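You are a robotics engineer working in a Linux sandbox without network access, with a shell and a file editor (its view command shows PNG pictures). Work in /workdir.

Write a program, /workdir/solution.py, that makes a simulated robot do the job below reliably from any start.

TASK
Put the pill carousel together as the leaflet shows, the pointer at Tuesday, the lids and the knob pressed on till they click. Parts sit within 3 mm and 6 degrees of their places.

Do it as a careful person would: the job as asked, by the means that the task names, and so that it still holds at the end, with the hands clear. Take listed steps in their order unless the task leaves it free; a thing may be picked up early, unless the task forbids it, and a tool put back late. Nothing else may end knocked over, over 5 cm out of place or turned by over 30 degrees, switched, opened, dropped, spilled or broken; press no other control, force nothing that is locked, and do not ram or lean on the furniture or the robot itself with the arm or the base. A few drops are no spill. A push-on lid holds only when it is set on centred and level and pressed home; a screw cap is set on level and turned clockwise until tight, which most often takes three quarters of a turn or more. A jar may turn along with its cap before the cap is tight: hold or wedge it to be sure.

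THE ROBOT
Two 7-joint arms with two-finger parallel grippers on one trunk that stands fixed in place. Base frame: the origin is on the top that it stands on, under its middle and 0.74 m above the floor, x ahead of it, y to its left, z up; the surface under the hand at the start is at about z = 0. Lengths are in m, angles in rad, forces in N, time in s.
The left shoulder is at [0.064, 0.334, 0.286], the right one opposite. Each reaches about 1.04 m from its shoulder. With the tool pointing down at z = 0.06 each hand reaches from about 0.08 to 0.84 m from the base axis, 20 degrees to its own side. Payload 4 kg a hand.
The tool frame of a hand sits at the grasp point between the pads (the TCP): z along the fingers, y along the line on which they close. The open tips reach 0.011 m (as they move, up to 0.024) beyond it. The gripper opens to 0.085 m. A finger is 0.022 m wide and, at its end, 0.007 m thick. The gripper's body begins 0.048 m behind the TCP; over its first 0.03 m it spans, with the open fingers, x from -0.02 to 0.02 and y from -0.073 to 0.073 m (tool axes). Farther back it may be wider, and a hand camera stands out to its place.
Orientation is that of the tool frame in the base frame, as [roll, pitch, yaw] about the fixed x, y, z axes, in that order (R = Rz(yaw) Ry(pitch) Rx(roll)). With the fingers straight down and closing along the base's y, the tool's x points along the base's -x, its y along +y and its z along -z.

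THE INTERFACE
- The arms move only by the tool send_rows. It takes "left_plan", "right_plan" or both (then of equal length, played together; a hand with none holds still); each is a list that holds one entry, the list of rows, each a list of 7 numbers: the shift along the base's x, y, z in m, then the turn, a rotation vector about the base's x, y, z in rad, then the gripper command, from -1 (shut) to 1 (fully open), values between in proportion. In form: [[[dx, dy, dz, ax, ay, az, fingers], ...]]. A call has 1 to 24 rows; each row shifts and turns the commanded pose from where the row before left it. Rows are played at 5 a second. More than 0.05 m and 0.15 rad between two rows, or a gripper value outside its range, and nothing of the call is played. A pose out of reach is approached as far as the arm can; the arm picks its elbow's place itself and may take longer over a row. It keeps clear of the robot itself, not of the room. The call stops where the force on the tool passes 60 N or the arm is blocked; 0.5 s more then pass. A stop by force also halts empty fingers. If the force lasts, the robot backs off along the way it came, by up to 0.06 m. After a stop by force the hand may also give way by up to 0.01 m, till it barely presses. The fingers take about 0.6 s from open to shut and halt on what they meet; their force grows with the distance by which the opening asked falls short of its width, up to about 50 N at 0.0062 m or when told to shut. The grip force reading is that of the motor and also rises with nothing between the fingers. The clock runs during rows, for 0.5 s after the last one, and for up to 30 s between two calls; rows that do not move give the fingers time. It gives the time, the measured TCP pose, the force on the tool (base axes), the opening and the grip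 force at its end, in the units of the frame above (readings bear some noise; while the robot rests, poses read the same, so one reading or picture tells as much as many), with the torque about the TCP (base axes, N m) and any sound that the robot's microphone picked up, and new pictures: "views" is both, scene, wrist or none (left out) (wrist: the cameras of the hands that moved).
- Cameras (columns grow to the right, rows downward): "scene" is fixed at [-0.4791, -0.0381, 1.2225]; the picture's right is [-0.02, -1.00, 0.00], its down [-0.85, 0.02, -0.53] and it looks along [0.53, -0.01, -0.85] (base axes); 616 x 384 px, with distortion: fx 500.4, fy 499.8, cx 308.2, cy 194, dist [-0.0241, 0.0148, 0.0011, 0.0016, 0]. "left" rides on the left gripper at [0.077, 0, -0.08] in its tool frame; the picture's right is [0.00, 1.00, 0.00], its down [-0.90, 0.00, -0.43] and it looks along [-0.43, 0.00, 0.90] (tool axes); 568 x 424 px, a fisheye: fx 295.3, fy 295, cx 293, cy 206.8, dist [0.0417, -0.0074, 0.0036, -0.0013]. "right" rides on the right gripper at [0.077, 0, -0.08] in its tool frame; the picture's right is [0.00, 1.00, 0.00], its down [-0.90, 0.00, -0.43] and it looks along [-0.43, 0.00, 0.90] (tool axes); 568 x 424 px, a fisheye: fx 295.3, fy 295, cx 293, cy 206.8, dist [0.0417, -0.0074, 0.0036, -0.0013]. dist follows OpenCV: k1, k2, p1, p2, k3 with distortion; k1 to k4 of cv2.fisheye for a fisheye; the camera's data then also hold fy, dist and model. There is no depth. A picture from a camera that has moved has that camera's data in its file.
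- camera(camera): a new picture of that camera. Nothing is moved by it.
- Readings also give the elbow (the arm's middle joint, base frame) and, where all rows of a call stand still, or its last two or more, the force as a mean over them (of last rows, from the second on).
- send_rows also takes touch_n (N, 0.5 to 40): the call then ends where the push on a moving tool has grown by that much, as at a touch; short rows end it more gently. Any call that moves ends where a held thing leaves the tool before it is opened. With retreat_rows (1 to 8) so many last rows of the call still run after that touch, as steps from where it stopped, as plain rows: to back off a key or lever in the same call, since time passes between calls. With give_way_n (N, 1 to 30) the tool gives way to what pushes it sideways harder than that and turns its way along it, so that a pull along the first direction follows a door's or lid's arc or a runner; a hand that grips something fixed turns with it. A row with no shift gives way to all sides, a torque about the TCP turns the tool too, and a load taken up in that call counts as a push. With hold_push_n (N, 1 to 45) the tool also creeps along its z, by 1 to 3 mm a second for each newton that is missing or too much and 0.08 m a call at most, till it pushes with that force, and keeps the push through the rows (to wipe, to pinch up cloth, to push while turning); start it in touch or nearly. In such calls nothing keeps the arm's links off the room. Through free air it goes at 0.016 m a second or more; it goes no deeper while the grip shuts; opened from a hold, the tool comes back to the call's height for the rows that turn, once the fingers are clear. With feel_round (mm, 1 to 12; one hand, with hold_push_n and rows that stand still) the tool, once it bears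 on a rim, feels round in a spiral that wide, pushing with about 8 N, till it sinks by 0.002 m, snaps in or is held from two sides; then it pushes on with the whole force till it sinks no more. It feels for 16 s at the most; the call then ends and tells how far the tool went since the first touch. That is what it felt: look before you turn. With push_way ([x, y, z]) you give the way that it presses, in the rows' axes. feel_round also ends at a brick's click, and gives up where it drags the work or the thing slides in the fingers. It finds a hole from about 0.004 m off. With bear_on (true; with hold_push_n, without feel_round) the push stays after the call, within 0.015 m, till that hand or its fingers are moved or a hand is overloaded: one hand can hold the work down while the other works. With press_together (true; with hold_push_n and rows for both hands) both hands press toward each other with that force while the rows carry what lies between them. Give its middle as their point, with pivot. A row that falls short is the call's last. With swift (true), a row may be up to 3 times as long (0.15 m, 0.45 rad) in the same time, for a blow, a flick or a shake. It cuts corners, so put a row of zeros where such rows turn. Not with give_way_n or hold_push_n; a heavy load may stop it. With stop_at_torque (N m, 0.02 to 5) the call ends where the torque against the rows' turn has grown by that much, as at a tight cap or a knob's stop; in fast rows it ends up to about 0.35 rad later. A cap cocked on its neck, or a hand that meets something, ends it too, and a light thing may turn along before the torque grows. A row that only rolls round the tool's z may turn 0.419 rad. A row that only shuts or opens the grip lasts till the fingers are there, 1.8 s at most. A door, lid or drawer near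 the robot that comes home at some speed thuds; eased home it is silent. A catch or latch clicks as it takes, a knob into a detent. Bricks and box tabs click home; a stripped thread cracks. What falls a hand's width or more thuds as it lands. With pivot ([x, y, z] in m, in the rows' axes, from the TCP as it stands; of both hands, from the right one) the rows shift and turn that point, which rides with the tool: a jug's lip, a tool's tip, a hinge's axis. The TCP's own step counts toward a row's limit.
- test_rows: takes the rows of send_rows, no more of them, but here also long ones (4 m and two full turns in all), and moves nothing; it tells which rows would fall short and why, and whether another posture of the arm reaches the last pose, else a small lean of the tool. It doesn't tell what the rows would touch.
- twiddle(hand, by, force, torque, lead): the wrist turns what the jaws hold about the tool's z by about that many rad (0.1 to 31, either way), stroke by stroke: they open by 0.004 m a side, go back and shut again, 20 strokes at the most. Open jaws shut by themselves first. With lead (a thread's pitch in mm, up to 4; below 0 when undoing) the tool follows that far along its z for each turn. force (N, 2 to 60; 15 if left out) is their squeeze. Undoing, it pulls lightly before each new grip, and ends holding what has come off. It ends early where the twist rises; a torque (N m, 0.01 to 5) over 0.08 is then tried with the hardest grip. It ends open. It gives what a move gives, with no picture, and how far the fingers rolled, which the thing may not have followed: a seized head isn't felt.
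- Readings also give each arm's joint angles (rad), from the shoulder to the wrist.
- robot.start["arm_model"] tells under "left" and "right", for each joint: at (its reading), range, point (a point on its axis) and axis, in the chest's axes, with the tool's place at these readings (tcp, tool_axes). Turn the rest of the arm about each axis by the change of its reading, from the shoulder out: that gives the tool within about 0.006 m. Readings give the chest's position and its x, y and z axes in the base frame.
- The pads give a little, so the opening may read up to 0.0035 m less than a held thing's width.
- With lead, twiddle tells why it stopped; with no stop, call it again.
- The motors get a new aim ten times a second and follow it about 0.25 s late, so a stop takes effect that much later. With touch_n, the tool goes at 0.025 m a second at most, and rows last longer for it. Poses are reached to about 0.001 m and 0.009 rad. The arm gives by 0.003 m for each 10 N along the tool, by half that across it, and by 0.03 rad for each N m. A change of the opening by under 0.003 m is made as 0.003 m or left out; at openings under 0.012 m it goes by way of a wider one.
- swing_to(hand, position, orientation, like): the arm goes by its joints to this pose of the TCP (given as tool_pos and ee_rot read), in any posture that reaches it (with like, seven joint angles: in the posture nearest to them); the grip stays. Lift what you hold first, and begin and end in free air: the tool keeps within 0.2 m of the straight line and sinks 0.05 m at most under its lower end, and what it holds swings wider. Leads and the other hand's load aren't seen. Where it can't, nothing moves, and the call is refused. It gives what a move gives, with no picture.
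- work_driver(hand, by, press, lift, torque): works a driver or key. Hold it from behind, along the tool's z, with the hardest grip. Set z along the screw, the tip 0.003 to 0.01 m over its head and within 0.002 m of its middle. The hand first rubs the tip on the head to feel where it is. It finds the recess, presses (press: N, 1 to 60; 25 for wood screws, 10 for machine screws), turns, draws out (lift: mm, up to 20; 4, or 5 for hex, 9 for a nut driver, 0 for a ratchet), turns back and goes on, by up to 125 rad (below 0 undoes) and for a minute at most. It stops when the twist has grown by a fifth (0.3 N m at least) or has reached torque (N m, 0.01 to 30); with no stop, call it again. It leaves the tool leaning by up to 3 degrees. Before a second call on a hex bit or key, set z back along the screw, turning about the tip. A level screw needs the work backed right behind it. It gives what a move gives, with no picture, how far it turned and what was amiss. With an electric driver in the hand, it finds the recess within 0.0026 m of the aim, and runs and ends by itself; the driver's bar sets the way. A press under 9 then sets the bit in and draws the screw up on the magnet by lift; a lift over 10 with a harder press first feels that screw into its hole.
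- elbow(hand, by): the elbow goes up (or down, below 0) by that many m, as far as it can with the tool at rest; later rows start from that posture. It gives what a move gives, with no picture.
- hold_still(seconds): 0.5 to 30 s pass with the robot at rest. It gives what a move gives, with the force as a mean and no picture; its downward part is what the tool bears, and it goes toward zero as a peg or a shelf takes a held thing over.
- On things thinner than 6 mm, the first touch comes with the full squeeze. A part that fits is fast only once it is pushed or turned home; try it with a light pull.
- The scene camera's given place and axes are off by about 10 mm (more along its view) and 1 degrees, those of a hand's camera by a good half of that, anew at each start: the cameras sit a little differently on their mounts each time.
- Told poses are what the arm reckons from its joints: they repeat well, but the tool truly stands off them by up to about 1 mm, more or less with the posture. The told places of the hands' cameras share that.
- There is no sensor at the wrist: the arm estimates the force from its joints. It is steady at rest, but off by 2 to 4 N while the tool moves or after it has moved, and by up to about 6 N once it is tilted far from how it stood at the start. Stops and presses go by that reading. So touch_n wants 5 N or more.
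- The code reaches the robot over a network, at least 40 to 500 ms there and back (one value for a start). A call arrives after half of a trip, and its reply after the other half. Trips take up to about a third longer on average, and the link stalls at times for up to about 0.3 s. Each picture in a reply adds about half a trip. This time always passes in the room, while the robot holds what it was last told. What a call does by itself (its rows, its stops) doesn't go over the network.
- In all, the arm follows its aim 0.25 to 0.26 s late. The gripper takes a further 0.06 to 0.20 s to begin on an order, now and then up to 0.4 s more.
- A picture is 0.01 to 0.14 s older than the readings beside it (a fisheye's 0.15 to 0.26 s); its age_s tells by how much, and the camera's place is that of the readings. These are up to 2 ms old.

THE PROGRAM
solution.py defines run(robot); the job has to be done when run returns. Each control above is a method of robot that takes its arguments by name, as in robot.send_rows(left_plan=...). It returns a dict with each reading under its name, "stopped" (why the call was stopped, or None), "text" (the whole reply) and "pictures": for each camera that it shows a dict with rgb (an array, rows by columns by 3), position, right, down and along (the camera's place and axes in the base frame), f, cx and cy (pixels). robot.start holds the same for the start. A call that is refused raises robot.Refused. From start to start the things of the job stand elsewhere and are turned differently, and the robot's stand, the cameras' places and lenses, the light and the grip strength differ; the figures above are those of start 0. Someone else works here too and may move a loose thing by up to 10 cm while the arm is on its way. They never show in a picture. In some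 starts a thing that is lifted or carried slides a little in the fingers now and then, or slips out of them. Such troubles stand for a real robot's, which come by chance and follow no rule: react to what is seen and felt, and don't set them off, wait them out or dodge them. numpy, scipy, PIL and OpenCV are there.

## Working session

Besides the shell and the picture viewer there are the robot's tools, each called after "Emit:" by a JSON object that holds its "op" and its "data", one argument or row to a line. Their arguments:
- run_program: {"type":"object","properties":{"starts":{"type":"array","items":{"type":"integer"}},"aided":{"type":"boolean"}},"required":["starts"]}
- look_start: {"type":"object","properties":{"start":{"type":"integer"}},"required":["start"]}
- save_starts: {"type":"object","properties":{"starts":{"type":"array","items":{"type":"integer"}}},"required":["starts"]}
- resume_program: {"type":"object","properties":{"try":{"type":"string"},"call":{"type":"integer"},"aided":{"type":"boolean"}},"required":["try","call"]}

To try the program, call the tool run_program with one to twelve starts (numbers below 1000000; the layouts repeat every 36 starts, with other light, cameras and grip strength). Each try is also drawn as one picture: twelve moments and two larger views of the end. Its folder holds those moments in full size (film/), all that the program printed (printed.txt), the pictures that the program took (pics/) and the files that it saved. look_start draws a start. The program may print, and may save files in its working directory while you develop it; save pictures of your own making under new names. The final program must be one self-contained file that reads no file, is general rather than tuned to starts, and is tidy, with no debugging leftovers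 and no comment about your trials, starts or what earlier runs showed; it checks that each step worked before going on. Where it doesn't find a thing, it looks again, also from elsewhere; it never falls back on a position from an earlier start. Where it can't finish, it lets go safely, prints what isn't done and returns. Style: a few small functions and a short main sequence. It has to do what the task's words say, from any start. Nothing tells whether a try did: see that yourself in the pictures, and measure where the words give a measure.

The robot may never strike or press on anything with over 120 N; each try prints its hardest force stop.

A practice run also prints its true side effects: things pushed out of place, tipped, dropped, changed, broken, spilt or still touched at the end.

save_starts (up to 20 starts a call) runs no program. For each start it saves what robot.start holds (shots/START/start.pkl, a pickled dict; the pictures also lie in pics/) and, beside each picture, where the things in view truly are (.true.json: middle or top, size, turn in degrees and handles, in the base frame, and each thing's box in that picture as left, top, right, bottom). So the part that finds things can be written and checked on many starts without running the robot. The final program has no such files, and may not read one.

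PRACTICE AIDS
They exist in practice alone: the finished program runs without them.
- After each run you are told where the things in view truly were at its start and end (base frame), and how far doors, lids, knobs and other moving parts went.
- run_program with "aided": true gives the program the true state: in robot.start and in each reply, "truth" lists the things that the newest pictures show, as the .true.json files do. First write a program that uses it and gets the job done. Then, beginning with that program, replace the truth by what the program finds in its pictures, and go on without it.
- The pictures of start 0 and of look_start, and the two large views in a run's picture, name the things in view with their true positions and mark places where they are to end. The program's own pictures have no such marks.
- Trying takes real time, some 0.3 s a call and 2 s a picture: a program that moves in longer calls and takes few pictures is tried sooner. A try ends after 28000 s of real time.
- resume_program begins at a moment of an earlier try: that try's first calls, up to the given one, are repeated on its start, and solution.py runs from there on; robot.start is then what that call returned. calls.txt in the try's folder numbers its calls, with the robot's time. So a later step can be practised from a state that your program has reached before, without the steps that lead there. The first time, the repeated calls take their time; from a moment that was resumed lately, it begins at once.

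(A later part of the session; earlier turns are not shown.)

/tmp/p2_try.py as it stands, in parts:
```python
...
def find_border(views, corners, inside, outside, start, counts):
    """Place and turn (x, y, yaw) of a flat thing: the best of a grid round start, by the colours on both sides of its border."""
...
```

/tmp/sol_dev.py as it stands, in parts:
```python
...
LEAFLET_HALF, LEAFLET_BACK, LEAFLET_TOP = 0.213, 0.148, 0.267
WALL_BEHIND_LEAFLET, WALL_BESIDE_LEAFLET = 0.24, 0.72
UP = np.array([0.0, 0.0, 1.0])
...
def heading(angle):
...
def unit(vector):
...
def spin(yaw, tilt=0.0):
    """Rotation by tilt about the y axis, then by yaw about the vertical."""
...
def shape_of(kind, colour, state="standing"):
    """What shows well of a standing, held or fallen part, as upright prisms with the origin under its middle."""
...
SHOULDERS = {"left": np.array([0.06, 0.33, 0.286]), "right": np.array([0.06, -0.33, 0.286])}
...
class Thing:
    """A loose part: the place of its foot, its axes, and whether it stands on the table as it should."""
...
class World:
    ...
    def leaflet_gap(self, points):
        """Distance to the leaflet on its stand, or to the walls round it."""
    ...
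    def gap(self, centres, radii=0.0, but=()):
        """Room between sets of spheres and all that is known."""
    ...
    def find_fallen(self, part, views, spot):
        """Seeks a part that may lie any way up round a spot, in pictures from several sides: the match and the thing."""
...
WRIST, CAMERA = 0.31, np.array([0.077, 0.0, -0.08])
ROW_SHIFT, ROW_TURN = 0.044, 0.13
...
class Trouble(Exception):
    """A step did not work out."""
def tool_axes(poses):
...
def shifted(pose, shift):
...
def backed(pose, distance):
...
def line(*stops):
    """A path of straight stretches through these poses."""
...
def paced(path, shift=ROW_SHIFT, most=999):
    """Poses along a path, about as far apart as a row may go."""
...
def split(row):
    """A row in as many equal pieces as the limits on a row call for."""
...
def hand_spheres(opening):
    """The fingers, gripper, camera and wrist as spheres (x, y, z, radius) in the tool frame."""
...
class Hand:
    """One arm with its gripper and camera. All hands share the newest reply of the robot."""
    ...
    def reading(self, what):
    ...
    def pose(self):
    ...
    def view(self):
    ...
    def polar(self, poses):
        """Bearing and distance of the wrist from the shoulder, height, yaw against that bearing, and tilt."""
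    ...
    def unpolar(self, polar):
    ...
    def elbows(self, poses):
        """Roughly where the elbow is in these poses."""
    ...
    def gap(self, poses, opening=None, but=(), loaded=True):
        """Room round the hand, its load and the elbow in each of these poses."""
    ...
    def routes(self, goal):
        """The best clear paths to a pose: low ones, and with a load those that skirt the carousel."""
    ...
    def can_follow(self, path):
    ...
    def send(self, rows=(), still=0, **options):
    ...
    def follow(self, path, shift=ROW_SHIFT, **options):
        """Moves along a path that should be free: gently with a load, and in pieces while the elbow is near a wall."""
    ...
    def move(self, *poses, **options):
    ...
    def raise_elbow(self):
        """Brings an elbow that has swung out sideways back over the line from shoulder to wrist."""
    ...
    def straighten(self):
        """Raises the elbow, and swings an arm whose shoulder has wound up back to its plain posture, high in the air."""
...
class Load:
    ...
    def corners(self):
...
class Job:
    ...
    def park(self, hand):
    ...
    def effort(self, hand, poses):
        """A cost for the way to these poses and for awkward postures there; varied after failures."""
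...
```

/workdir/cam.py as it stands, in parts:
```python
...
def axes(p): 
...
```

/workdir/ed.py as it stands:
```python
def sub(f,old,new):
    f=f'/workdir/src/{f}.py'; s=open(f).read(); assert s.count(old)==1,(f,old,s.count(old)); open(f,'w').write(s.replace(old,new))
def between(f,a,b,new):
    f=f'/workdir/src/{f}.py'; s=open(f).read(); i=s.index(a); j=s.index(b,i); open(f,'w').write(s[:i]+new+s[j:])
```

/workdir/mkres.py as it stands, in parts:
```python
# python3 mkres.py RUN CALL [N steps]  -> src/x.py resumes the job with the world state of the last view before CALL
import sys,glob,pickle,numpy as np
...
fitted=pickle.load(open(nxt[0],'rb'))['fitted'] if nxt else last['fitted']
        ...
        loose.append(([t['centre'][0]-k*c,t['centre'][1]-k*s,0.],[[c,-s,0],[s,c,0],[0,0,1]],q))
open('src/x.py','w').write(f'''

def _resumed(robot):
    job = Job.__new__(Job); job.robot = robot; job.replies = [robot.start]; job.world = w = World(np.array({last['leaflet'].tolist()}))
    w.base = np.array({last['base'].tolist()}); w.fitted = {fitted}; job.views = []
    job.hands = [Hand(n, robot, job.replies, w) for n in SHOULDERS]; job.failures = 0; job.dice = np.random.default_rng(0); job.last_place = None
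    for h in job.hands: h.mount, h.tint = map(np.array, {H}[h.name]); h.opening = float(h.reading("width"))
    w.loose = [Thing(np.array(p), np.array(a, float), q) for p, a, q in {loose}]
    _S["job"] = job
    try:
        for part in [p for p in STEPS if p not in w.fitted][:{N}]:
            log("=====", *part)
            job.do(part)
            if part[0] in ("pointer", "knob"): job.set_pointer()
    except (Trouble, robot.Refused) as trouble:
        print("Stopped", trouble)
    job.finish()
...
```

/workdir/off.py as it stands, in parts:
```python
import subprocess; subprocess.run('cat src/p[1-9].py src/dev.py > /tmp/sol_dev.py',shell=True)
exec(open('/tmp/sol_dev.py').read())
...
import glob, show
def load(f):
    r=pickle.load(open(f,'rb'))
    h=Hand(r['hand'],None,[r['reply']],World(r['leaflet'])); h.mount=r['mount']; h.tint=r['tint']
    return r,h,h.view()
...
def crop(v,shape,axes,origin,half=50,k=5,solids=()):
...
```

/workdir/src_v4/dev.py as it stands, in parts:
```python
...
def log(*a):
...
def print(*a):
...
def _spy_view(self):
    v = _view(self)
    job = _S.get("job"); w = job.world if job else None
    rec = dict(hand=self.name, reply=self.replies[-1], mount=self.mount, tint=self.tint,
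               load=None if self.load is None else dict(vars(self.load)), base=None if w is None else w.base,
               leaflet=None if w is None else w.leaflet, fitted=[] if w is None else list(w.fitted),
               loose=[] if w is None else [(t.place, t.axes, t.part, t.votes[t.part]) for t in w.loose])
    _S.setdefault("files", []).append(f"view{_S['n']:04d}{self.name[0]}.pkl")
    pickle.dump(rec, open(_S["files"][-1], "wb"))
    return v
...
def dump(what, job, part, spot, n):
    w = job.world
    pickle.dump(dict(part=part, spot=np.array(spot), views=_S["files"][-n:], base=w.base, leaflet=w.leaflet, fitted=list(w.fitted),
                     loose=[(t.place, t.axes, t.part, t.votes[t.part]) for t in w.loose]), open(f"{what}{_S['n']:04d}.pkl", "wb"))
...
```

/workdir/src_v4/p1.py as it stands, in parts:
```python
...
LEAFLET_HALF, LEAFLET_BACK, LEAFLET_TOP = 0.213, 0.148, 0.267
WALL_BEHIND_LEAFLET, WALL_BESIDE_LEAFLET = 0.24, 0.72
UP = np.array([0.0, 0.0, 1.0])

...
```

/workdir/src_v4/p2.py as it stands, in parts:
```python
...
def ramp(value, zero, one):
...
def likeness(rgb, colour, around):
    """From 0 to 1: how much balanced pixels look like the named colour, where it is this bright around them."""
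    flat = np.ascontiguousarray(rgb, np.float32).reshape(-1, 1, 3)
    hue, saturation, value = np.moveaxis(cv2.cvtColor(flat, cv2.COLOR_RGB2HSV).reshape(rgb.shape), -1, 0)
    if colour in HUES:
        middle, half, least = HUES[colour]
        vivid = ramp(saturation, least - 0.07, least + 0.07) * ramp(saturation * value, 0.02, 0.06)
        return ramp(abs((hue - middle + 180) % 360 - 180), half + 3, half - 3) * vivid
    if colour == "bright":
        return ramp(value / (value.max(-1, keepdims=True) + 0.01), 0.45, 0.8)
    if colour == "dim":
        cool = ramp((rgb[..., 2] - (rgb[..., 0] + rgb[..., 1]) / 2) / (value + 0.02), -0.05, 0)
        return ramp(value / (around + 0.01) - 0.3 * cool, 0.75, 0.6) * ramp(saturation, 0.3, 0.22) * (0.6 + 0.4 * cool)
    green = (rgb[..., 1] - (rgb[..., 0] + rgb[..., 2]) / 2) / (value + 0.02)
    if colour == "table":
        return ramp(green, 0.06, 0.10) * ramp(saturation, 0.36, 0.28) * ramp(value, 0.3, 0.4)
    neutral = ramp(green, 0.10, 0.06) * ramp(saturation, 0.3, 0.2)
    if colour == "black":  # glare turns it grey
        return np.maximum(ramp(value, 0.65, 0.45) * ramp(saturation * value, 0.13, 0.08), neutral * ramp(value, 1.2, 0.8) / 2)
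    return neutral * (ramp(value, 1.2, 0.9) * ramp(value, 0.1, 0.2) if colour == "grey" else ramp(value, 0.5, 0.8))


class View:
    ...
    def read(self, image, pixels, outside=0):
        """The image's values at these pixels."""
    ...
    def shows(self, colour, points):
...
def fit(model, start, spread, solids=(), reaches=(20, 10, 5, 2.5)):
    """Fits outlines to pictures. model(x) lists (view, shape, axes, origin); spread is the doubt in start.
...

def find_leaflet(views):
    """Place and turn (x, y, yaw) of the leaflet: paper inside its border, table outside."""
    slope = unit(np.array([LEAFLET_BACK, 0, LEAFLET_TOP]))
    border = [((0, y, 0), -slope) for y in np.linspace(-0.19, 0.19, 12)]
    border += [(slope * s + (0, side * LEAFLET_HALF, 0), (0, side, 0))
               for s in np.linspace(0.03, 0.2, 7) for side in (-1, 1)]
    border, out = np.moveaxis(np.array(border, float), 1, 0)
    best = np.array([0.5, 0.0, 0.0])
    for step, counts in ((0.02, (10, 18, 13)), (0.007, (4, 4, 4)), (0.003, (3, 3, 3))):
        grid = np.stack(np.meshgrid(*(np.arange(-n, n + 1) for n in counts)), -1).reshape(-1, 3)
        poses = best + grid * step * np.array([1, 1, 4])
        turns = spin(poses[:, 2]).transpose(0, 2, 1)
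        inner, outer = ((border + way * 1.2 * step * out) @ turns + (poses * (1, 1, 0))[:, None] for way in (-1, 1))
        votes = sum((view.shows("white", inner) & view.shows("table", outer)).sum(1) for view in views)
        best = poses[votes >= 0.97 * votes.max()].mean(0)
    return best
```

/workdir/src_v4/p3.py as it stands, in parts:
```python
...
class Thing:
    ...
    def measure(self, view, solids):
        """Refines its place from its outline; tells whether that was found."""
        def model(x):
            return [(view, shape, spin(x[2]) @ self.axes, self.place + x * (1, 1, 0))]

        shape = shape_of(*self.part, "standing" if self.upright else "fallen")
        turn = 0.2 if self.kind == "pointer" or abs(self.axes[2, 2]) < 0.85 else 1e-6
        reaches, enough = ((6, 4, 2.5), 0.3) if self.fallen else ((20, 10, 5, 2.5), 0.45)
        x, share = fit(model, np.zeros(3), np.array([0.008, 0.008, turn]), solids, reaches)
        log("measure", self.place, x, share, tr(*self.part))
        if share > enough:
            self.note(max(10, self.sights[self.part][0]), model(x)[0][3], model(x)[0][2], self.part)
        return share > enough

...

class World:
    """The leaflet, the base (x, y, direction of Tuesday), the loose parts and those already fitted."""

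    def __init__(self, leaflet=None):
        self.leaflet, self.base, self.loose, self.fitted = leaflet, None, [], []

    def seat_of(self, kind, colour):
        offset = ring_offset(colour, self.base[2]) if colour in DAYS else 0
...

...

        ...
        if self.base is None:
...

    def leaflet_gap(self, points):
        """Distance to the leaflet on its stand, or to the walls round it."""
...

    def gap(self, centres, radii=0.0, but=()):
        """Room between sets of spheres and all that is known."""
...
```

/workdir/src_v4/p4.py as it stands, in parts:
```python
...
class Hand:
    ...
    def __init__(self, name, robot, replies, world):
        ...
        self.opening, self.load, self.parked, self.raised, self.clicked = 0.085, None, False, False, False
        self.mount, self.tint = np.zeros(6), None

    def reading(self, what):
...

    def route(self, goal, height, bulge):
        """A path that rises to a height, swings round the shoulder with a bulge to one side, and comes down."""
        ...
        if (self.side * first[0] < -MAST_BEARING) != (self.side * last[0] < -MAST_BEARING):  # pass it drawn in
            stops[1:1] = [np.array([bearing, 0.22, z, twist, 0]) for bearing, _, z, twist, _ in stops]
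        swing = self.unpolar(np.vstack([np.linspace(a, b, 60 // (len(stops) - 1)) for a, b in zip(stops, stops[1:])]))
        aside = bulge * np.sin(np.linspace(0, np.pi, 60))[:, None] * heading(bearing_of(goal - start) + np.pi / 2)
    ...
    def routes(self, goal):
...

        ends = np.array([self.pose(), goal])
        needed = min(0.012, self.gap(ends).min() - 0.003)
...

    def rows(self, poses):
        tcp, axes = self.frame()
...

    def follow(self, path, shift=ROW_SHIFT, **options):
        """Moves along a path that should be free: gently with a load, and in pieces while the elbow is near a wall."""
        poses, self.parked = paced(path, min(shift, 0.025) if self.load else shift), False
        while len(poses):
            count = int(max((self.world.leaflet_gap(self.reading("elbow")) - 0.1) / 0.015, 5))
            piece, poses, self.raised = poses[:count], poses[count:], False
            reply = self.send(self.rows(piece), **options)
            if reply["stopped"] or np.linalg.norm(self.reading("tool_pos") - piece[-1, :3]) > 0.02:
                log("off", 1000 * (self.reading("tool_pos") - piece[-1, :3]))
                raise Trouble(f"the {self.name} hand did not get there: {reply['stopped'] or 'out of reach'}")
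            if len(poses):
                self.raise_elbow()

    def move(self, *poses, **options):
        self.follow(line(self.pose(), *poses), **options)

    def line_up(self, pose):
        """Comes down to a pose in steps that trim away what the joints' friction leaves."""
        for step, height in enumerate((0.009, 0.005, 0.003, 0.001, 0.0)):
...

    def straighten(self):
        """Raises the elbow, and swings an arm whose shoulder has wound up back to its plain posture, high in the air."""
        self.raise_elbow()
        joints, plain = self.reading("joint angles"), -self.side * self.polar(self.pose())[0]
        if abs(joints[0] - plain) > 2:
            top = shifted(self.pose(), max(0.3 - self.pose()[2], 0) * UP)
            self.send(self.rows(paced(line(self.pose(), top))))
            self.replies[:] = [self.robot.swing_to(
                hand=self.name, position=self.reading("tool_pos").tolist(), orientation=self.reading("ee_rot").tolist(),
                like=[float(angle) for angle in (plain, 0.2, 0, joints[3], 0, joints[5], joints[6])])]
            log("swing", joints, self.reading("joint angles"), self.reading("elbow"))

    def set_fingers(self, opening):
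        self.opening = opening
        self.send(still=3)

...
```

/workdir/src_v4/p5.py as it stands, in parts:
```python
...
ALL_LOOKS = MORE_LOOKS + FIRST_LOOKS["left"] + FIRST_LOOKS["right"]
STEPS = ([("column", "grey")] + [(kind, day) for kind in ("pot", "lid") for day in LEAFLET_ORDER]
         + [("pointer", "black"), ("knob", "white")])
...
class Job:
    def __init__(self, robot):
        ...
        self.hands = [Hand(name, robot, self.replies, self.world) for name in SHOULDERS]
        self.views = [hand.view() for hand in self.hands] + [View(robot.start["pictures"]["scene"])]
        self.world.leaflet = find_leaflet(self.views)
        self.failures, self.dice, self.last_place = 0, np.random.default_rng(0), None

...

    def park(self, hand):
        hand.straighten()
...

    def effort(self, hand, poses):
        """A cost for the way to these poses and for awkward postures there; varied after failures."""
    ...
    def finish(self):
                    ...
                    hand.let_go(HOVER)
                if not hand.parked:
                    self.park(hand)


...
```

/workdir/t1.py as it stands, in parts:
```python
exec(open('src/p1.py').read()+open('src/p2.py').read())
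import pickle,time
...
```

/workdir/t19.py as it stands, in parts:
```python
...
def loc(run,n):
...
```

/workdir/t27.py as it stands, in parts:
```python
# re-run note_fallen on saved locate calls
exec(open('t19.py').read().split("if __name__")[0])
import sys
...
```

```bash
cd /workdir; python3 - <<'E'
from ed import *
import re
s=open('src/p2.py').read()
i=s.index('def find_leaflet(views):')
s=s[:i]+'''def find_border(views, corners, inside, outside, best, counts):
    """Place and turn (x, y, yaw) of a flat thing, by the colours on both sides of its border. It is sought round best."""
    border = np.hstack(np.linspace(corners[:-1], corners[1:], 18)[1:-1].transpose(1, 2, 0)).T
    sides = np.diff(corners, axis=0)
    out = np.repeat(unit(np.cross(sides, np.cross(sides[0], sides[1]))), 16, axis=0)
    for step, counts in ((0.02, counts), (0.007, (4, 4, 4)), (0.003, (3, 3, 3))):
        grid = np.stack(np.meshgrid(*(np.arange(-n, n + 1) for n in counts)), -1).reshape(-1, 3)
        poses = best + grid * step * np.array([1, 1, 0.9 / corners[:, 1].max()])
        turns = spin(poses[:, 2]).transpose(0, 2, 1)
        inner, outer = ((border + way * 1.2 * step * out) @ turns + (poses * (1, 1, 0))[:, None] for way in (-1, 1))
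        votes = sum((view.shows(inside, inner) & view.shows(outside, outer)).sum(1) for view in views)
        best = poses[votes >= 0.97 * votes.max()].mean(0)
    return best


def find_room(views):
    """Places and turns of the leaflet and of the table."""
    lower_part = np.array([(up * LEAFLET_BACK, side * LEAFLET_HALF, up * LEAFLET_TOP)
                           for up, side in ((0.7, 1), (0, 1), (0, -1), (0.7, -1))])
    leaflet = find_border(views, lower_part, "white", "table", np.array([0.5, 0.0, 0.0]), (10, 18, 13))
    top = TABLE_HALF * np.array([(1, 1, 0), (-1, 1, 0), (-1, -1, 0), (1, -1, 0), (1, 1, 0)])
    return leaflet, find_border(views, top, "table", "other", leaflet - 0.17 * heading(leaflet[2]), (5, 6, 9))

'''
open('src/p2.py','w').write(s)
sub('p2','''    if colour == "table":
        return ramp(green, 0.06, 0.10) * ramp(saturation, 0.36, 0.28) * ramp(value, 0.3, 0.4)
''','''    if colour in ("table", "other"):
        return abs(ramp(green, 0.06, 0.10) * ramp(saturation, 0.36, 0.28) * ramp(value, 0.3, 0.4) - (colour == "other"))
''')
sub('p1','''WALL_BEHIND_LEAFLET, WALL_BESIDE_LEAFLET = 0.24, 0.72
''','''TABLE_HALF = np.array([0.42, 0.61, 0.0])
WALL_BEHIND, WALL_RIGHT = 0.42, 0.68  # from the table's middle
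''')
between('p3','''class World:''','''    def seat_of''','''class World:
    """The leaflet, the table, the base (x, y, direction of Tuesday), the loose parts and those already fitted."""

    def __init__(self):
        self.leaflet, self.table, self.base, self.loose, self.fitted = None, None, None, [], []

''')
between('p3','''    def leaflet_gap(self''','''    def gap(self, centres''','''    def room_gap(self, points):
        """Distance to the leaflet on its stand, or to the walls."""
        x, y, z = np.moveaxis((points - self.leaflet * (1, 1, 0)) @ spin(self.leaflet[2]), -1, 0)
        front = (z * LEAFLET_BACK - x * LEAFLET_TOP) / np.hypot(LEAFLET_BACK, LEAFLET_TOP)
        stand = np.maximum(np.maximum(front, z - LEAFLET_TOP), abs(y) - LEAFLET_HALF)
        x, y, _ = np.moveaxis((points - self.table * (1, 1, 0)) @ spin(self.table[2]), -1, 0)
        return np.minimum(stand - 0.006, np.minimum(WALL_BEHIND - x, WALL_RIGHT + y))

''')
for f in ('p3','p4','p5'):
    s=open(f'src/{f}.py').read(); open(f'src/{f}.py','w').write(s.replace('leaflet_gap','room_gap'))
sub('p5','self.world.leaflet = find_leaflet(self.views)\n        self.failures','self.world.leaflet, self.world.table = find_room(self.views)\n        self.failures')
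sub('p5','        world.leaflet = find_leaflet(self.views)\n','        world.leaflet, world.table = find_room(self.views)\n')
# measure: several search widths
between('p3','''        reaches, enough = ((6, 4, 2.5), 0.3) if self.fallen''','''        log("measure"''','''        widest, enough = ((6,), 0.3) if self.fallen else ((20, 8, 4), 0.45)
        fits = [fit(model, np.zeros(3), np.array([0.008, 0.008, turn]), solids, np.geomspace(w, 2.5, 4)) for w in widest]
        x, share = max(fits, key=lambda answer: answer[1])
''')
# dev tools
s=open('src/dev.py').read()
s=s.replace("leaflet=None if w is None else w.leaflet,","leaflet=None if w is None else w.leaflet, table=None if w is None else w.table,").replace("base=w.base, leaflet=w.leaflet,","base=w.base, leaflet=w.leaflet, table=w.table,")
open('src/dev.py','w').write(s)
s=open('off.py').read()
s=s.replace("def load(f):","""_W=World
def World(leaflet=None,table=None):
    w=_W(); w.leaflet=leaflet; w.table=table if table is not None or leaflet is None else leaflet-0.17*heading(leaflet[2]); return w
def load(f):""").replace("World(r['leaflet']))","World(r['leaflet'],r.get('table')))")
open('off.py','w').write(s)
s=open('mkres.py').read()
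s=s.replace("job.world = w = World(np.array({last['leaflet'].tolist()}))","job.world = w = World(); w.leaflet = np.array({last['leaflet'].tolist()}); w.table = np.array({table})")
s=s.replace("open('src/x.py','w')","table=last['table'].tolist() if 'table' in last else pickle.load(open('tables.pkl','rb'))[int(run.split('start')[1])%36].tolist()\nopen('src/x.py','w')")
open('mkres.py','w').write(s)
E
cat > t63.py <<'E'
exec(open('off.py').read())
exec(open('src_v4/p2.py').read().split('def find_leaflet')[1].join(['def find_leaflet','']))
rows,T0=pickle.load(open('elb.pkl','rb')); T={}; D=[]
for s in range(36):
    st=pickle.load(open(f'shots/{s}/start.pkl','rb'))
    class R: start=st
    t=time.time(); job=Job(R); t=time.time()-t; T[s]=job.world.table; d=job.world.leaflet-find_leaflet(job.views); D.append(d)
    if s in T0 and abs(T0[s]-T[s]).max()>.015: print(s,'table',T[s],T0[s])
    if abs(d*(1,1,.2)).max()>.006: print(s,'leaflet diff',d)
print(np.abs(D).mean(0),t, np.array([T[s][2] for s in T]).round(2))
pickle.dump(T,open('tables.pkl','wb'))
for run in sorted(glob.glob('runs/021*')):
    s=int(run.split('start')[1]); st=pickle.load(open(f'shots/{s}/start.pkl','rb'))
    class R: start=st
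    job=Job(R); vs=[load(f)[2] for f in sorted(glob.glob(run+'/view*.pkl'))[2:17]]
    l,t=find_room(job.views+vs); print(s,l-find_leaflet(job.views+vs),t,T[s])
E
python3 t63.py
```

```text
6 leaflet diff [ 0.     -0.009   0.0202]
12 table [0.3272 0.1119 0.0046] [ 0.3343  0.1106 -0.011 ]
16 table [ 0.3328  0.0176 -0.004 ] [ 0.3361  0.0397 -0.0085]
16 leaflet diff [0.0137 0.0012 0.0073]
17 table [ 0.3399  0.1541 -0.0148] [ 0.3347  0.1023 -0.021 ]
18 table [ 0.3576 -0.0897  0.0062] [ 0.3467 -0.0959 -0.011 ]
22 leaflet diff [0.0155 0.006  0.015 ]
28 table [ 0.2941  0.0225 -0.069 ] [ 0.2778  0.0041 -0.022 ]
30 table [ 0.3447  0.0337 -0.0339] [ 0.3423 -0.011  -0.036 ]
31 table [ 0.2313  0.0599 -0.0412] [ 0.2379  0.0507 -0.0254]
[0.0015 0.0016 0.0066] 1.0892271995544434 [ 0.77 -0.   -0.    0.01  0.   -0.01  0.01  0.   -0.   -0.    0.    0.    0.    0.02  0.    0.   -0.   -0.01  0.01 -0.01 -0.05  0.01  0.    0.01  0.02 -0.01  0.    0.01 -0.07 -0.03 -0.03 -0.04  0.01
 -0.01  0.01  0.01]
0 [-0.002   0.005  -0.0176] [ 0.305  -0.1154  0.777 ] [ 0.307  -0.1148  0.7742]
3 [-0.0015 -0.0015  0.0155] [0.2894 0.0076 0.0093] [0.2675 0.0079 0.0066]
34 [-0.0005  0.0043 -0.0088] [0.3421 0.1087 0.0003] [0.3443 0.1104 0.0077]
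35 [-0.0015  0.0005  0.0027] [ 0.3537  0.026  -0.0158] [ 0.3635 -0.0244  0.0059]
4 [-0.0006  0.0006  0.0028] [ 0.3288  0.1143 -0.005 ] [0.3399 0.1143 0.0024]
6 [-0.003  -0.0085  0.0035] [ 0.3356 -0.0382  0.0151] [ 0.3404 -0.0368  0.0108]
```

```bash
cd /workdir; cat > t64.py <<'E'
exec(open('off.py').read())
top = TABLE_HALF * np.array([(1, 1, 0), (-1, 1, 0), (-1, -1, 0), (1, -1, 0), (1, 1, 0)])
border = np.hstack(np.linspace(top[:-1], top[1:], 26)[1:-1].transpose(1, 2, 0)).T
sides = np.diff(top, axis=0); out = np.repeat(unit(np.cross(sides, np.cross(sides[0], sides[1]))), 24, axis=0)
def prof(views,t,side,mode):
    ds=np.arange(-.08,.081,.01); sl=slice(side*24,side*24+24); P=[]
    for d in ds:
        i,o=((border[sl]+(d+w*.012)*out[sl])@spin(t[2]).T+t*(1,1,0) for w in (-1,1))
        P.append(sum((v.shows('table',i)&v.shows('other',o)).sum() for v in views))
    return P
T=pickle.load(open('tables.pkl','rb'))
for run in ('016_start17','018_start30','021_start35','018_start28','016_start16','021_start3'):
    s=int(run.split('start')[1]); st=pickle.load(open(f'shots/{s}/start.pkl','rb'))
    class R: start=st
    job=Job(R); vs=[load(f)[2] for f in sorted(glob.glob(run+'/view*.pkl'))[2:17]]
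    t=T[s].copy(); t[2]=0; print(run,t)
    for side,n in enumerate(('left','near','right','far')): print(' ',n,*prof(job.views,t,side,0),'|',*prof(vs,t,side,0))
E
python3 t64.py
```

```text
016_start17 [0.3399 0.1541 0.    ]
  left 2 2 1 0 3 3 4 4 9 9 0 2 1 2 3 1 4 | 0 0 0 0 0 0 0 0 0 0 0 0 0 0 0 0 0
  near 0 0 0 0 1 1 0 4 4 5 16 12 7 1 0 1 0 | 0 0 0 0 0 0 0 0 0 0 0 0 0 0 0 0 0
  right 1 0 1 1 1 1 4 5 3 1 2 2 10 15 9 7 1 | 0 0 0 0 0 0 0 0 0 0 0 0 0 0 0 0 0
  far 3 1 0 2 2 1 4 9 19 16 2 1 2 1 0 2 2 | 0 0 0 0 0 0 0 0 0 0 0 0 0 0 0 0 0
018_start30 [0.3447 0.0337 0.    ]
  left 2 2 3 1 2 1 3 8 9 6 1 1 0 0 0 0 0 | 0 0 0 0 0 0 0 0 0 0 0 0 0 0 0 0 0
  near 0 0 0 0 0 0 1 1 0 7 6 1 0 0 0 0 1 | 0 0 0 0 0 0 0 0 0 0 0 0 0 0 0 0 0
  right 0 1 1 2 1 0 0 1 1 1 0 6 6 3 6 6 0 | 0 0 0 0 0 0 0 0 0 0 0 0 0 0 0 0 0
  far 4 3 3 1 1 1 3 4 8 8 6 0 0 2 2 2 1 | 0 0 0 0 0 0 0 0 0 0 0 0 0 0 0 0 0
021_start35 [ 0.3635 -0.0244  0.    ]
  left 0 0 0 0 0 0 0 0 0 0 0 0 2 12 12 1 1 | 0 0 0 0 0 0 0 0 0 0 0 0 0 0 0 0 0
  near 0 0 0 0 0 0 0 7 10 6 4 4 1 3 5 2 2 | 0 0 0 0 0 0 0 0 0 0 0 0 0 0 0 0 0
  right 1 2 2 2 0 11 12 25 17 13 0 0 0 0 0 0 0 | 0 0 0 0 0 0 0 0 0 0 0 0 0 0 0 0 0
  far 2 1 3 2 2 6 5 10 7 2 5 8 5 2 4 1 0 | 0 0 0 0 0 0 0 0 0 0 0 0 0 0 0 0 0
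018_start28 [0.2941 0.0225 0.    ]
  left 0 0 0 0 0 0 0 0 5 6 4 0 0 0 0 0 2 | 0 0 0 0 0 0 0 0 0 0 0 0 0 0 0 0 0
  near 0 0 0 0 0 0 1 1 2 5 7 4 3 0 0 1 6 | 0 0 0 0 0 0 0 0 0 0 0 0 0 0 0 0 0
  right 1 0 1 1 0 0 0 1 2 11 12 11 1 1 2 5 4 | 0 0 0 0 0 0 0 0 0 0 0 0 0 0 0 0 0
  far 4 4 5 2 3 3 4 2 1 0 0 7 7 6 1 2 2 | 0 0 0 0 0 0 0 0 0 0 0 0 0 0 0 0 0
016_start16 [0.3328 0.0176 0.    ]
  left 1 0 0 0 0 0 0 1 1 13 15 13 0 0 0 0 0 | 0 0 0 0 0 0 0 0 0 0 0 0 0 0 0 0 0
  near 0 0 0 0 0 0 0 12 14 13 0 0 0 0 0 0 0 | 0 0 0 0 0 0 0 0 0 0 0 0 0 0 0 0 0
  right 2 2 2 2 1 2 2 14 18 18 3 2 0 0 0 0 0 | 0 0 0 0 0 0 0 0 0 0 0 0 0 0 0 0 0
  far 5 1 1 4 6 6 3 6 13 13 4 5 0 1 0 1 0 | 0 0 0 0 0 0 0 0 0 0 0 0 0 0 0 0 0
021_start3 [0.2675 0.0079 0.    ]
  left 0 0 0 1 1 0 0 0 0 0 3 10 9 1 1 1 1 | 0 0 0 0 0 0 0 0 0 0 0 0 0 0 0 0 0
  near 1 1 0 0 2 2 1 4 9 9 0 0 1 0 1 0 1 | 0 0 0 0 0 0 0 0 0 0 0 0 0 0 0 0 0
  right 1 1 1 1 1 1 2 14 13 8 0 0 0 0 0 0 0 | 0 0 0 0 0 0 0 0 0 0 0 0 0 0 0 0 0
  far 4 2 1 4 5 7 2 4 12 13 9 10 9 3 2 2 2 | 0 0 0 0 0 0 0 0 0 0 0 0 0 0 0 0 0
```

```bash
cd /workdir; python3 - <<'E'
from ed import *
sub('p1','np.array([0.42, 0.61, 0.0])','np.array([0.423, 0.63, 0.0])')
sub('p1','WALL_BEHIND, WALL_RIGHT = 0.42, 0.68','WALL_BEHIND, WALL_RIGHT = 0.42, 0.70')
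E
cat > t63.py <<'E'
exec(open('off.py').read())
T={}
for s in range(36):
    st=pickle.load(open(f'shots/{s}/start.pkl','rb'))
    class R: start=st
    job=Job(R); T[s]=job.world.table
    run=(sorted(glob.glob(f'runs/01[5-8]_start{s}')+glob.glob(f'runs/021_start{s}'))+[None])[-2:][0]
    if run:
        vs=[load(f)[2] for f in sorted(glob.glob(run+'/view*.pkl'))[6:16]]
        t=find_room(job.views+vs)[1]; print(s,T[s].round(3),(t-T[s]).round(3),end=' | ' if s%2 else '\n')
pickle.dump(T,open('tables.pkl','wb'))
E
python3 t63.py
```

```text
0 [ 0.29  -0.101  0.781] [ 0.002  0.001 -0.004]
3 [0.266 0.028 0.004] [ 0.027 -0.001  0.004] | 4 [0.347 0.129 0.015] [-0.003 -0.001 -0.016]
6 [ 0.33  -0.019  0.018] [0.003 0.    0.002]
10 [ 0.347 -0.058 -0.008] [-0.005 -0.    -0.009]
12 [0.332 0.131 0.001] [-0.001 -0.005  0.001]
13 [0.339 0.132 0.016] [ 0.001  0.001 -0.008] | 15 [0.332 0.006 0.012] [-0.002 -0.002 -0.002] | 16 [ 0.334  0.039 -0.006] [-0.    -0.001  0.004]
17 [ 0.334  0.134 -0.021] [ 0.002 -0.001  0.002] | 18 [ 0.354 -0.082  0.001] [-0.005  0.008 -0.004]
19 [0.353 0.027 0.008] [-0.009 -0.009 -0.017] | 20 [ 0.331  0.11  -0.032] [0.008 0.012 0.021]
21 [ 0.295  0.028 -0.021] [ 0.04  -0.003  0.022] | 22 [ 0.343 -0.069  0.006] [-0.001 -0.004  0.007]
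23 [ 0.305  0.004 -0.017] [0.029 0.01  0.033] | 24 [0.332 0.152 0.014] [-0.002 -0.025 -0.005]
25 [ 0.331  0.03  -0.013] [-0.001  0.001  0.001] | 26 [0.282 0.032 0.01 ] [0.001 0.    0.006]
27 [0.333 0.03  0.006] [-0.001 -0.003 -0.003] | 28 [0.21  0.009 0.057] [ 0.114  0.01  -0.047]
29 [ 0.35   0.025 -0.029] [ 0.001 -0.001  0.007] | 30 [ 0.342  0.008 -0.031] [-0.011  0.008  0.036]
31 [ 0.232  0.057 -0.032] [0.001 0.008 0.009] | 32 [0.329 0.022 0.013] [ 0.003 -0.001  0.004]
33 [ 0.244  0.059 -0.016] [-0.004 -0.006  0.006] | 34 [ 0.344  0.132 -0.006] [-0.    -0.002  0.004]
35 [ 0.36  -0.004  0.011] [-0.029  0.015  0.   ] | 
```

```bash
cd /workdir; python3 - <<'E'
from ed import *
sub('p2','leaflet - 0.17 * heading(leaflet[2]), (5, 6, 9))','leaflet - 0.18 * heading(leaflet[2]), (3, 6, 9))')
sub('p4','''        self.mount, self.tint = np.zeros(6), None
''','''        self.mount, self.tint, self.other = np.zeros(6), None, None
''')
sub('p4','''    def route(self, goal, height, bulge):''','''    def body(self, poses):
        """The hand and the lower forearm in these poses, as the centres and radii of spheres."""
        spheres = hand_spheres(self.opening)
        centres = poses[:, None, :3] + spheres[:, :3] @ tool_axes(poses).transpose(0, 2, 1)
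        forearm = np.linspace(centres[:, -1], self.elbows(poses), 5, axis=1)[:, 1:4]
        return np.concatenate([centres, forearm], 1), np.r_[spheres[:, 3], 0.05, 0.045, 0.04]

    def apart(self, poses, others):
        """Room between this arm in each of these poses and the other arm in any of those."""
        (mine, radii), (its, its_radii) = self.body(poses), self.other.body(np.atleast_2d(others))
        return (np.linalg.norm(mine[:, :, None, None] - its, axis=-1) - radii[:, None, None] - its_radii).min((1, 2, 3))

    def route(self, goal, height, bulge):''')
between('p4','''        ends = np.array([self.pose(), goal])''','''    def rows(self''','''        def clear(path):
            apart = self.apart(path, self.other.pose())
            return self.gap(path).min() > needed and apart.min() > min(0.025, apart[0] - 0.003)

        ends = np.array([self.pose(), goal])
        needed = min(0.012, self.gap(ends).min() - 0.003)
        heights = np.unique(np.maximum((0, 0.11, 0.135, 0.17, 0.23, 0.34), ends[:, 2].min()))
        ways = itertools.product(heights, (0, 0.07, -0.07, 0.14, -0.14) if self.load else (0,))
        paths = sorted((path for path, fine in (self.route(goal, *way) for way in ways) if fine), key=cost)
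        return itertools.islice(filter(clear, paths), 4)

''')
between('p4','''    def follow(self''','''    def move(self''','''    def follow(self, path, shift=ROW_SHIFT, **options):
        """Moves along a path that should be free: gently with a load, and in pieces too short to bring the elbow to a wall."""
        poses, self.parked = paced(path, min(shift, 0.025) if self.load else shift), False
        while len(poses):
            room, wrists = self.world.room_gap(self.reading("elbow")), backed(np.vstack([self.pose(), poses]), WRIST)[:, :3]
            travel = np.cumsum(np.linalg.norm(np.diff(wrists, axis=0) * (1, 1, 0.6), axis=1))
            count = max(np.searchsorted(1.4 * travel, room - 0.075), 1)
            piece, poses, self.raised = poses[:count], poses[count:], False
            reply = self.send(self.rows(piece), **options)
            if reply["stopped"] or np.linalg.norm(self.reading("tool_pos") - piece[-1, :3]) > 0.02:
                log("off", 1000 * (self.reading("tool_pos") - piece[-1, :3]))
                raise Trouble(f"the {self.name} hand did not get there: {reply['stopped'] or 'out of reach'}")
            if self.world.room_gap(self.reading("elbow")) < 0.22:
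                self.raise_elbow()
            if len(poses) and self.world.room_gap(self.reading("elbow")) < min(0.11, room - 0.005):
                raise Trouble(f"the {self.name} elbow comes too near a wall")

''')
between('p4','''    def straighten(self):''','''    def set_fingers''','''    def straighten(self):
        """Raises the elbow. An arm whose shoulder or wrist has wound up is swung back to its plain posture, high in the air."""
        self.raise_elbow()
        joints, (bearing, _, height, twist, _) = self.reading("joint angles"), self.polar(self.pose())
        if abs(joints[0] + self.side * bearing) > 2 or abs(joints[4]) > 1.8:
            self.send(self.rows(paced(line(self.pose(), shifted(self.pose(), max(0.36 - height, 0) * UP)))))
            twist, self.parked = float(np.clip(twist, -2, 2)), False
            free = self.unpolar(np.array([-0.3 * self.side, 0.28, 0.36, twist, 0]))
            with contextlib.suppress(self.robot.Refused):
                self.replies[:] = [self.robot.swing_to(
                    hand=self.name, position=free[:3].tolist(), like=[0.3, 0.0, 0.0, 1.8, 0.0, 1.3, -self.side * twist],
                    orientation=Rotation.from_matrix(tool_axes(free)).as_euler("xyz").tolist())]
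            log("swing", joints, self.reading("joint angles"), self.reading("elbow"))

''')
sub('p5','''        self.views = [hand.view() for hand in self.hands]''','''        self.hands[0].other, self.hands[1].other = self.hands[::-1]
        self.views = [hand.view() for hand in self.hands]''')
between('p5','''    def park(self, hand):''','''    def effort(self''','''    def park(self, hand, others):
        """Takes a hand up and out of the way of the other, which is to come to these poses; tells whether it could."""
        hand.straighten()
        twist = np.clip(hand.polar(hand.pose())[3], -1.6, 1.6)
        spots = hand.unpolar(np.array([(hand.side * bearing, distance, 0.31, turn, 0) for bearing, distance in PARKING
                                       for turn in (twist, np.copysign(2.4, twist), 0)]))
        spots = spots[hand.gap(spots) > 0.015]
        room = np.minimum(hand.apart(spots, others), 0.06)
        for i in np.argsort(-room, kind="stable"):
            if hand.parked and room[i] < hand.apart(hand.pose()[None], others)[0] + 0.015:
                break
            for path in hand.routes(spots[i]):
                if hand.can_follow(path):
                    hand.follow(path)
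                    hand.parked = True
                    return True
        return hand.parked

    def go(self, options):
        """Moves to the cheapest of these options that the arm can reach, and returns it."""
        barred = []
        for option in itertools.islice((o for o in sorted(options, key=lambda o: o.cost) if o.hand not in barred), 40):
            hand, ahead = option.hand, line(option.pose, *option.then)
            if not self.park(hand.other, np.vstack([ahead[::4], shifted(option.pose, 0.1 * UP)])):
                barred.append(hand)
                continue
            hand.straighten()
            for path in hand.routes(option.pose):
                if hand.can_follow(np.vstack([path, ahead])):
                    log("go", hand.name, option.cost, option.pose, path[:, 2].max())
                    hand.follow(path)
                    return option
        raise Trouble("there is no way to it")

''')
sub('p5','''                if not hand.parked:
                    self.park(hand)
''','''                self.park(hand, hand.other.pose())
''')
sub('p5','''STEPS = (''','''PARKING = [(0.7, 0.3), (0.3, 0.28), (0.7, 0.22), (-0.2, 0.28), (0.2, 0.21), (1.6, 0.25), (-0.6, 0.28)]  # bearing, distance
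STEPS = (''')
s=open('mkres.py').read()
s=s.replace("job.failures = 0;","job.hands[0].other, job.hands[1].other = job.hands[::-1]; job.failures = 0;")
open('mkres.py','w').write(s)
E
cat > t65.py <<'E'
exec(open('off.py').read())
T=pickle.load(open('tables.pkl','rb'))
class Fake:
    Refused=KeyError
    def test_rows(s,**k): return {'text':'every row'}
def job_at(f):
    r=pickle.load(open(f,'rb')); s=int(f.split('start')[1].split('/')[0])
    job=Job.__new__(Job); job.robot=Fake(); job.replies=[r['reply']]; job.world=w=World(r['leaflet'],r.get('table',T[s%36])); w.base=r['base']; w.fitted=r['fitted']
    w.loose=[Thing(p,a,q) for p,a,q,_ in r['loose']]
    job.hands=[Hand(n,job.robot,job.replies,w) for n in SHOULDERS]; job.hands[0].other,job.hands[1].other=job.hands[::-1]
    for h in job.hands: h.opening=float(h.reading('width'))
    job.failures=0; job.dice=np.random.default_rng(0); return job
if __name__=='__main__':
    job=job_at('runs/021_start4/view0639l.pkl'); h=job.hands[0]
    print(h.pose(),h.polar(h.pose()),h.gap(h.pose()[None]))
    spot=h.unpolar(np.array([.7,.3,.31,.31,0]))
    for ht in (0.16,.23,.34):
        p,_=h.route(spot,ht,0); g=h.gap(p); print(ht,g.min(),g.argmin(),h.polar(p[g.argmin()]),h.apart(p,h.other.pose()).min())
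    job=job_at('runs/021_start0/view0315l.pkl'); L,R=job.hands
    goal=np.array([0.1964,0.2881,0.1091,5.236,-0.3]); others=np.vstack([goal,shifted(goal,.1*UP),backed(goal,-.07)])
    spots=L.unpolar(np.array([(b,d,.31,t,0) for b,d in PARKING for t in (1.6,2.4,0)]))
    print(np.c_[L.polar(spots)[:,[0,1,3]],L.gap(spots),L.apart(spots,others)].round(3))
E
python3 t65.py
```

```text
[-0.0695  0.3146  0.1599 -2.3634 -0.501 ] [-2.6706  0.2643  0.1599  0.3073 -0.501 ] [0.0407]
0.16 -0.010875863463723493 37 [-1.961   0.22    0.1916  0.3078  0.    ] 0.3767923943761573
0.23 -0.008540612321710692 37 [-1.961   0.22    0.2468  0.3078  0.    ] 0.36877729182289437
0.34 -0.008540612321710692 37 [-1.961   0.22    0.34    0.3078  0.    ] 0.3598612331596464
[[ 0.7    0.3    1.6   -0.092  0.151]
 [ 0.7    0.3    2.4   -0.081  0.151]
 [ 0.7    0.3    0.    -0.128  0.151]
 [ 0.3    0.28   1.6   -0.036  0.078]
 [ 0.3    0.28   2.4   -0.038  0.065]
 [ 0.3    0.28   0.    -0.069  0.084]
 [ 0.7    0.22   1.6   -0.012  0.112]
 [ 0.7    0.22   2.4   -0.001  0.095]
 [ 0.7    0.22   0.    -0.049  0.108]
 [-0.2    0.28   1.6    0.015 -0.012]
 [-0.2    0.28   2.4    0.015 -0.015]
 [-0.2    0.28   0.     0.025 -0.003]
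 [ 0.2    0.21   1.6    0.033  0.029]
 [ 0.2    0.21   2.4    0.033  0.003]
 [ 0.2    0.21   0.     0.008  0.01 ]
 [ 1.6    0.25   1.6    0.048  0.175]
 [ 1.6    0.25   2.4    0.048  0.175]
 [ 1.6    0.25   0.     0.025  0.175]
 [-0.6    0.28   1.6    0.093 -0.054]
 [-0.6    0.28   2.4    0.081 -0.054]
 [-0.6    0.28   0.     0.08  -0.054]]
```

```bash
cd /workdir; python3 - <<'E'
from ed import *
sub('p4','''            stops[1:1] = [np.array([bearing, 0.22, z, twist, 0]) for bearing, _, z, twist, _ in stops]
''','''            twist = np.copysign(2.3, first[3] + last[3])
            stops[1:1] = [np.array([bearing, 0.22, z, twist, 0]) for bearing, _, z, _, _ in stops]
''')
E
grep -E "go |=====" runs/021_start0/log.txt | awk '/pot yellow/,/pot orange/' | cut -c1-120
cat > t66.py <<'E'
exec(open('t65.py').read().split("if __name__")[0])
job=job_at('runs/021_start4/view0639l.pkl'); h=job.hands[0]
for tw in (.31,2.4,-2.4):
  spot=h.unpolar(np.array([.7,.3,.31,tw,0])); print([round(float(h.gap(h.route(spot,ht,0)[0]).min()),3) for ht in (0.16,.23,.34)],len(list(h.routes(spot))))
# every saved view with a hand beyond the mast: can it park, and can it come back?
for f in sorted(glob.glob('runs/01[5-8]*/view*.pkl')+glob.glob('runs/021*/view*.pkl')):
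    r=pickle.load(open(f,'rb')); h=Hand(r['hand'],None,[r['reply']],None); p=h.polar(h.pose())
    if h.side*p[0]<-MAST_BEARING and 'loose' in r and r['base'] is not None:
        job=job_at(f); h=job.hands[r['hand']=='right']
        print(f,p.round(2),[len(list(h.routes(h.unpolar(np.array([h.side*b,d,.31,np.clip(p[3],-1.6,1.6),0]))))) for b,d in PARKING])
E
python3 t66.py
```

```text
[253 444s] ===== pot yellow
[258 450s] go right 6.7303 [-0.1605 -0.0451  0.0702  0.5236  1.05  ] 0.3109
[267 466s] go right 2.1804 [ 0.3066 -0.2886  0.0937  4.1888  1.051 ] 0.135
[275 486s] go right 0.8517 [ 0.3056 -0.2757  0.1091  4.4506  0.3   ] 0.1091
[282 495s] go right 2.067 [ 0.296  -0.1424  0.1002  4.4506  0.301 ] 0.1002
[291 509s] ===== pot orange
[0.03, 0.03, 0.025] 4
[0.03, 0.03, 0.025] 4
[0.033, 0.031, 0.025] 4
runs/015_start0/view0010r.pkl [ 2.84  0.47  0.07 -2.31  1.05] [4, 4, 4, 4, 4, 4, 4]
runs/016_start16/view0068l.pkl [-2.45  0.2   0.3   2.19  0.2 ] [2, 2, 2, 2, 2, 2, 2]
runs/018_start30/view0068l.pkl [-2.46  0.2   0.3   2.2   0.2 ] [2, 2, 2, 2, 2, 2, 2]
runs/021_start0/view0068l.pkl [-2.45  0.2   0.3   2.18  0.19] [2, 2, 2, 2, 2, 0, 2]
runs/021_start0/view0261r.pkl [ 2.82  0.48  0.07 -2.3   1.05] [4, 4, 4, 4, 4, 4, 4]
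runs/021_start4/view0639l.pkl [-2.67  0.26  0.16  0.31 -0.5 ] [4, 4, 4, 4, 4, 4, 4]
```

```bash
cd /workdir; grep -h -A1 "fallen" runs/021_start{3,6}/log.txt | grep -v "^--" | tail -42 | cut -c1-120 | grep -v located | tail -22; cat > t67.py <<'E'
exec(open('t27.py').read().split("if __name__")[0].replace("open('t19.py').read().split(\"if __name__\")[0]","open('t19.py').read().split('if __na'+'me__')[0]")) if False else None
exec(open('t19.py').read().split("if __name__")[0])
LOG=[]; log=lambda *a: LOG.append(a)
def world_of(d):
    w=World(d['leaflet']); w.base=d['base']; w.fitted=d['fitted']
    for p,a,part,votes in d['loose']: t=Thing(p,a,part); t.votes[part]=votes; w.loose.append(t)
    return w
rows=[]
for run,n in (('021_start4',587),('021_start4',685),('021_start35',1049),('021_start0',815),('021_start35',1018)):
    d,fs=loc(run,n); rs=[load(x) for x in fs]; w=world_of(d)
    m,th=w.find_fallen(d['part'],[x[2] for x in rs],d['spot']); print(run,n,m,th.axes[:,2])
    ims=[crop(x[2],shape_of(*d['part'],'fallen'),th.axes,th.place,half=40,k=4) for x in rs]; rows.append(np.hstack(ims+[ims[0]*0]*(4-len(ims))))
cv2.imwrite('v/t67.png',np.vstack(rows))
E
python3 t67.py
```

```text
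[494 738s] fallen [(0.49, 1), (0.49, 1), (0.48, 1), (0.32, 86)] None
[494 738s] mark 1 0.8534 1.0 0.1073
[615 911s] fallen [(0.63, 179), (0.63, 177), (0.37, 67), (0.36, 61)] None
[629 938s] fallen [(0.64, 179), (0.35, 65), (0.3, 9), (0.29, 75)] None
[659 997s] fallen [(0.47, 97), (0.47, 94), (0.44, 94), (0.44, 93)] None
[674 1023s] fallen [(0.48, 93), (0.48, 95), (0.27, 12), (0.27, 50)] None
[691 1052s] fallen [(0.34, 6), (0.32, 146), (0.3, 160), (0.3, 151)] None
[723 1114s] fallen [(0.6, 3), (0.56, 3), (0.32, 46), (0.32, 94)] None
[75 110s] fallen [(0.82, 0), (0.82, 180), (0.82, 0), (0.82, 180)] ([0.252, 0.123, 0.023], [0.0, 0.046], 119.0, 0)
[162 256s] fallen [(0.66, 123), (0.65, 123), (0.63, 121), (0.62, 57)] ([0.205, -0.092, 0.041], [0.011, 0.071], 166.0, 58
[162 256s] mark -1 0.44 1.0 0.0815
[194 316s] fallen [(0.73, 178), (0.72, 2), (0.72, 178), (0.72, 2)] ([0.39, 0.182, 0.021], [0.0, 0.042], 166.0, 0)
[194 316s] mark -1 0.9996 1.0 0.0982
[495 748s] fallen [(0.62, 179), (0.62, 1), (0.61, 1), (0.61, 178)] ([0.212, -0.094, 0.067], [0.062, 0.071], -98.0, 0)
[495 748s] mark -1 0.9806 1.0 0.1538
[543 825s] fallen [(0.63, 179), (0.62, 179), (0.38, 54), (0.34, 69)] None
[556 854s] fallen [(0.63, 180), (0.63, 179), (0.33, 61), (0.3, 62)] None
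[586 911s] fallen [(0.4, 94), (0.29, 18), (0.28, 19), (0.27, 73)] None
[602 940s] fallen [(0.47, 96), (0.44, 94), (0.32, 5), (0.28, 34)] None
[619 973s] fallen [(0.5, 94), (0.31, 49), (0.3, 23), (0.29, 8)] None
[650 1037s] fallen [(0.46, 9), (0.42, 29), (0.4, 22), (0.33, 151)] None
[666 1068s] fallen [(0.6, 1), (0.4, 22), (0.39, 48), (0.33, 128)] None
021_start4 587 0.40623874962329865 [-0.247   0.9657 -0.08  ]
021_start4 685 0.4220429379066801 [ 0.2208 -0.3274  0.9187]
021_start35 1049 0.5370607986006626 [ 0.5173 -0.8524 -0.0759]
021_start0 815 0.49796409458561525 [-0.9315 -0.07    0.3569]
021_start35 1018 0.6178118262540331 [-0. -0. -1.]
```

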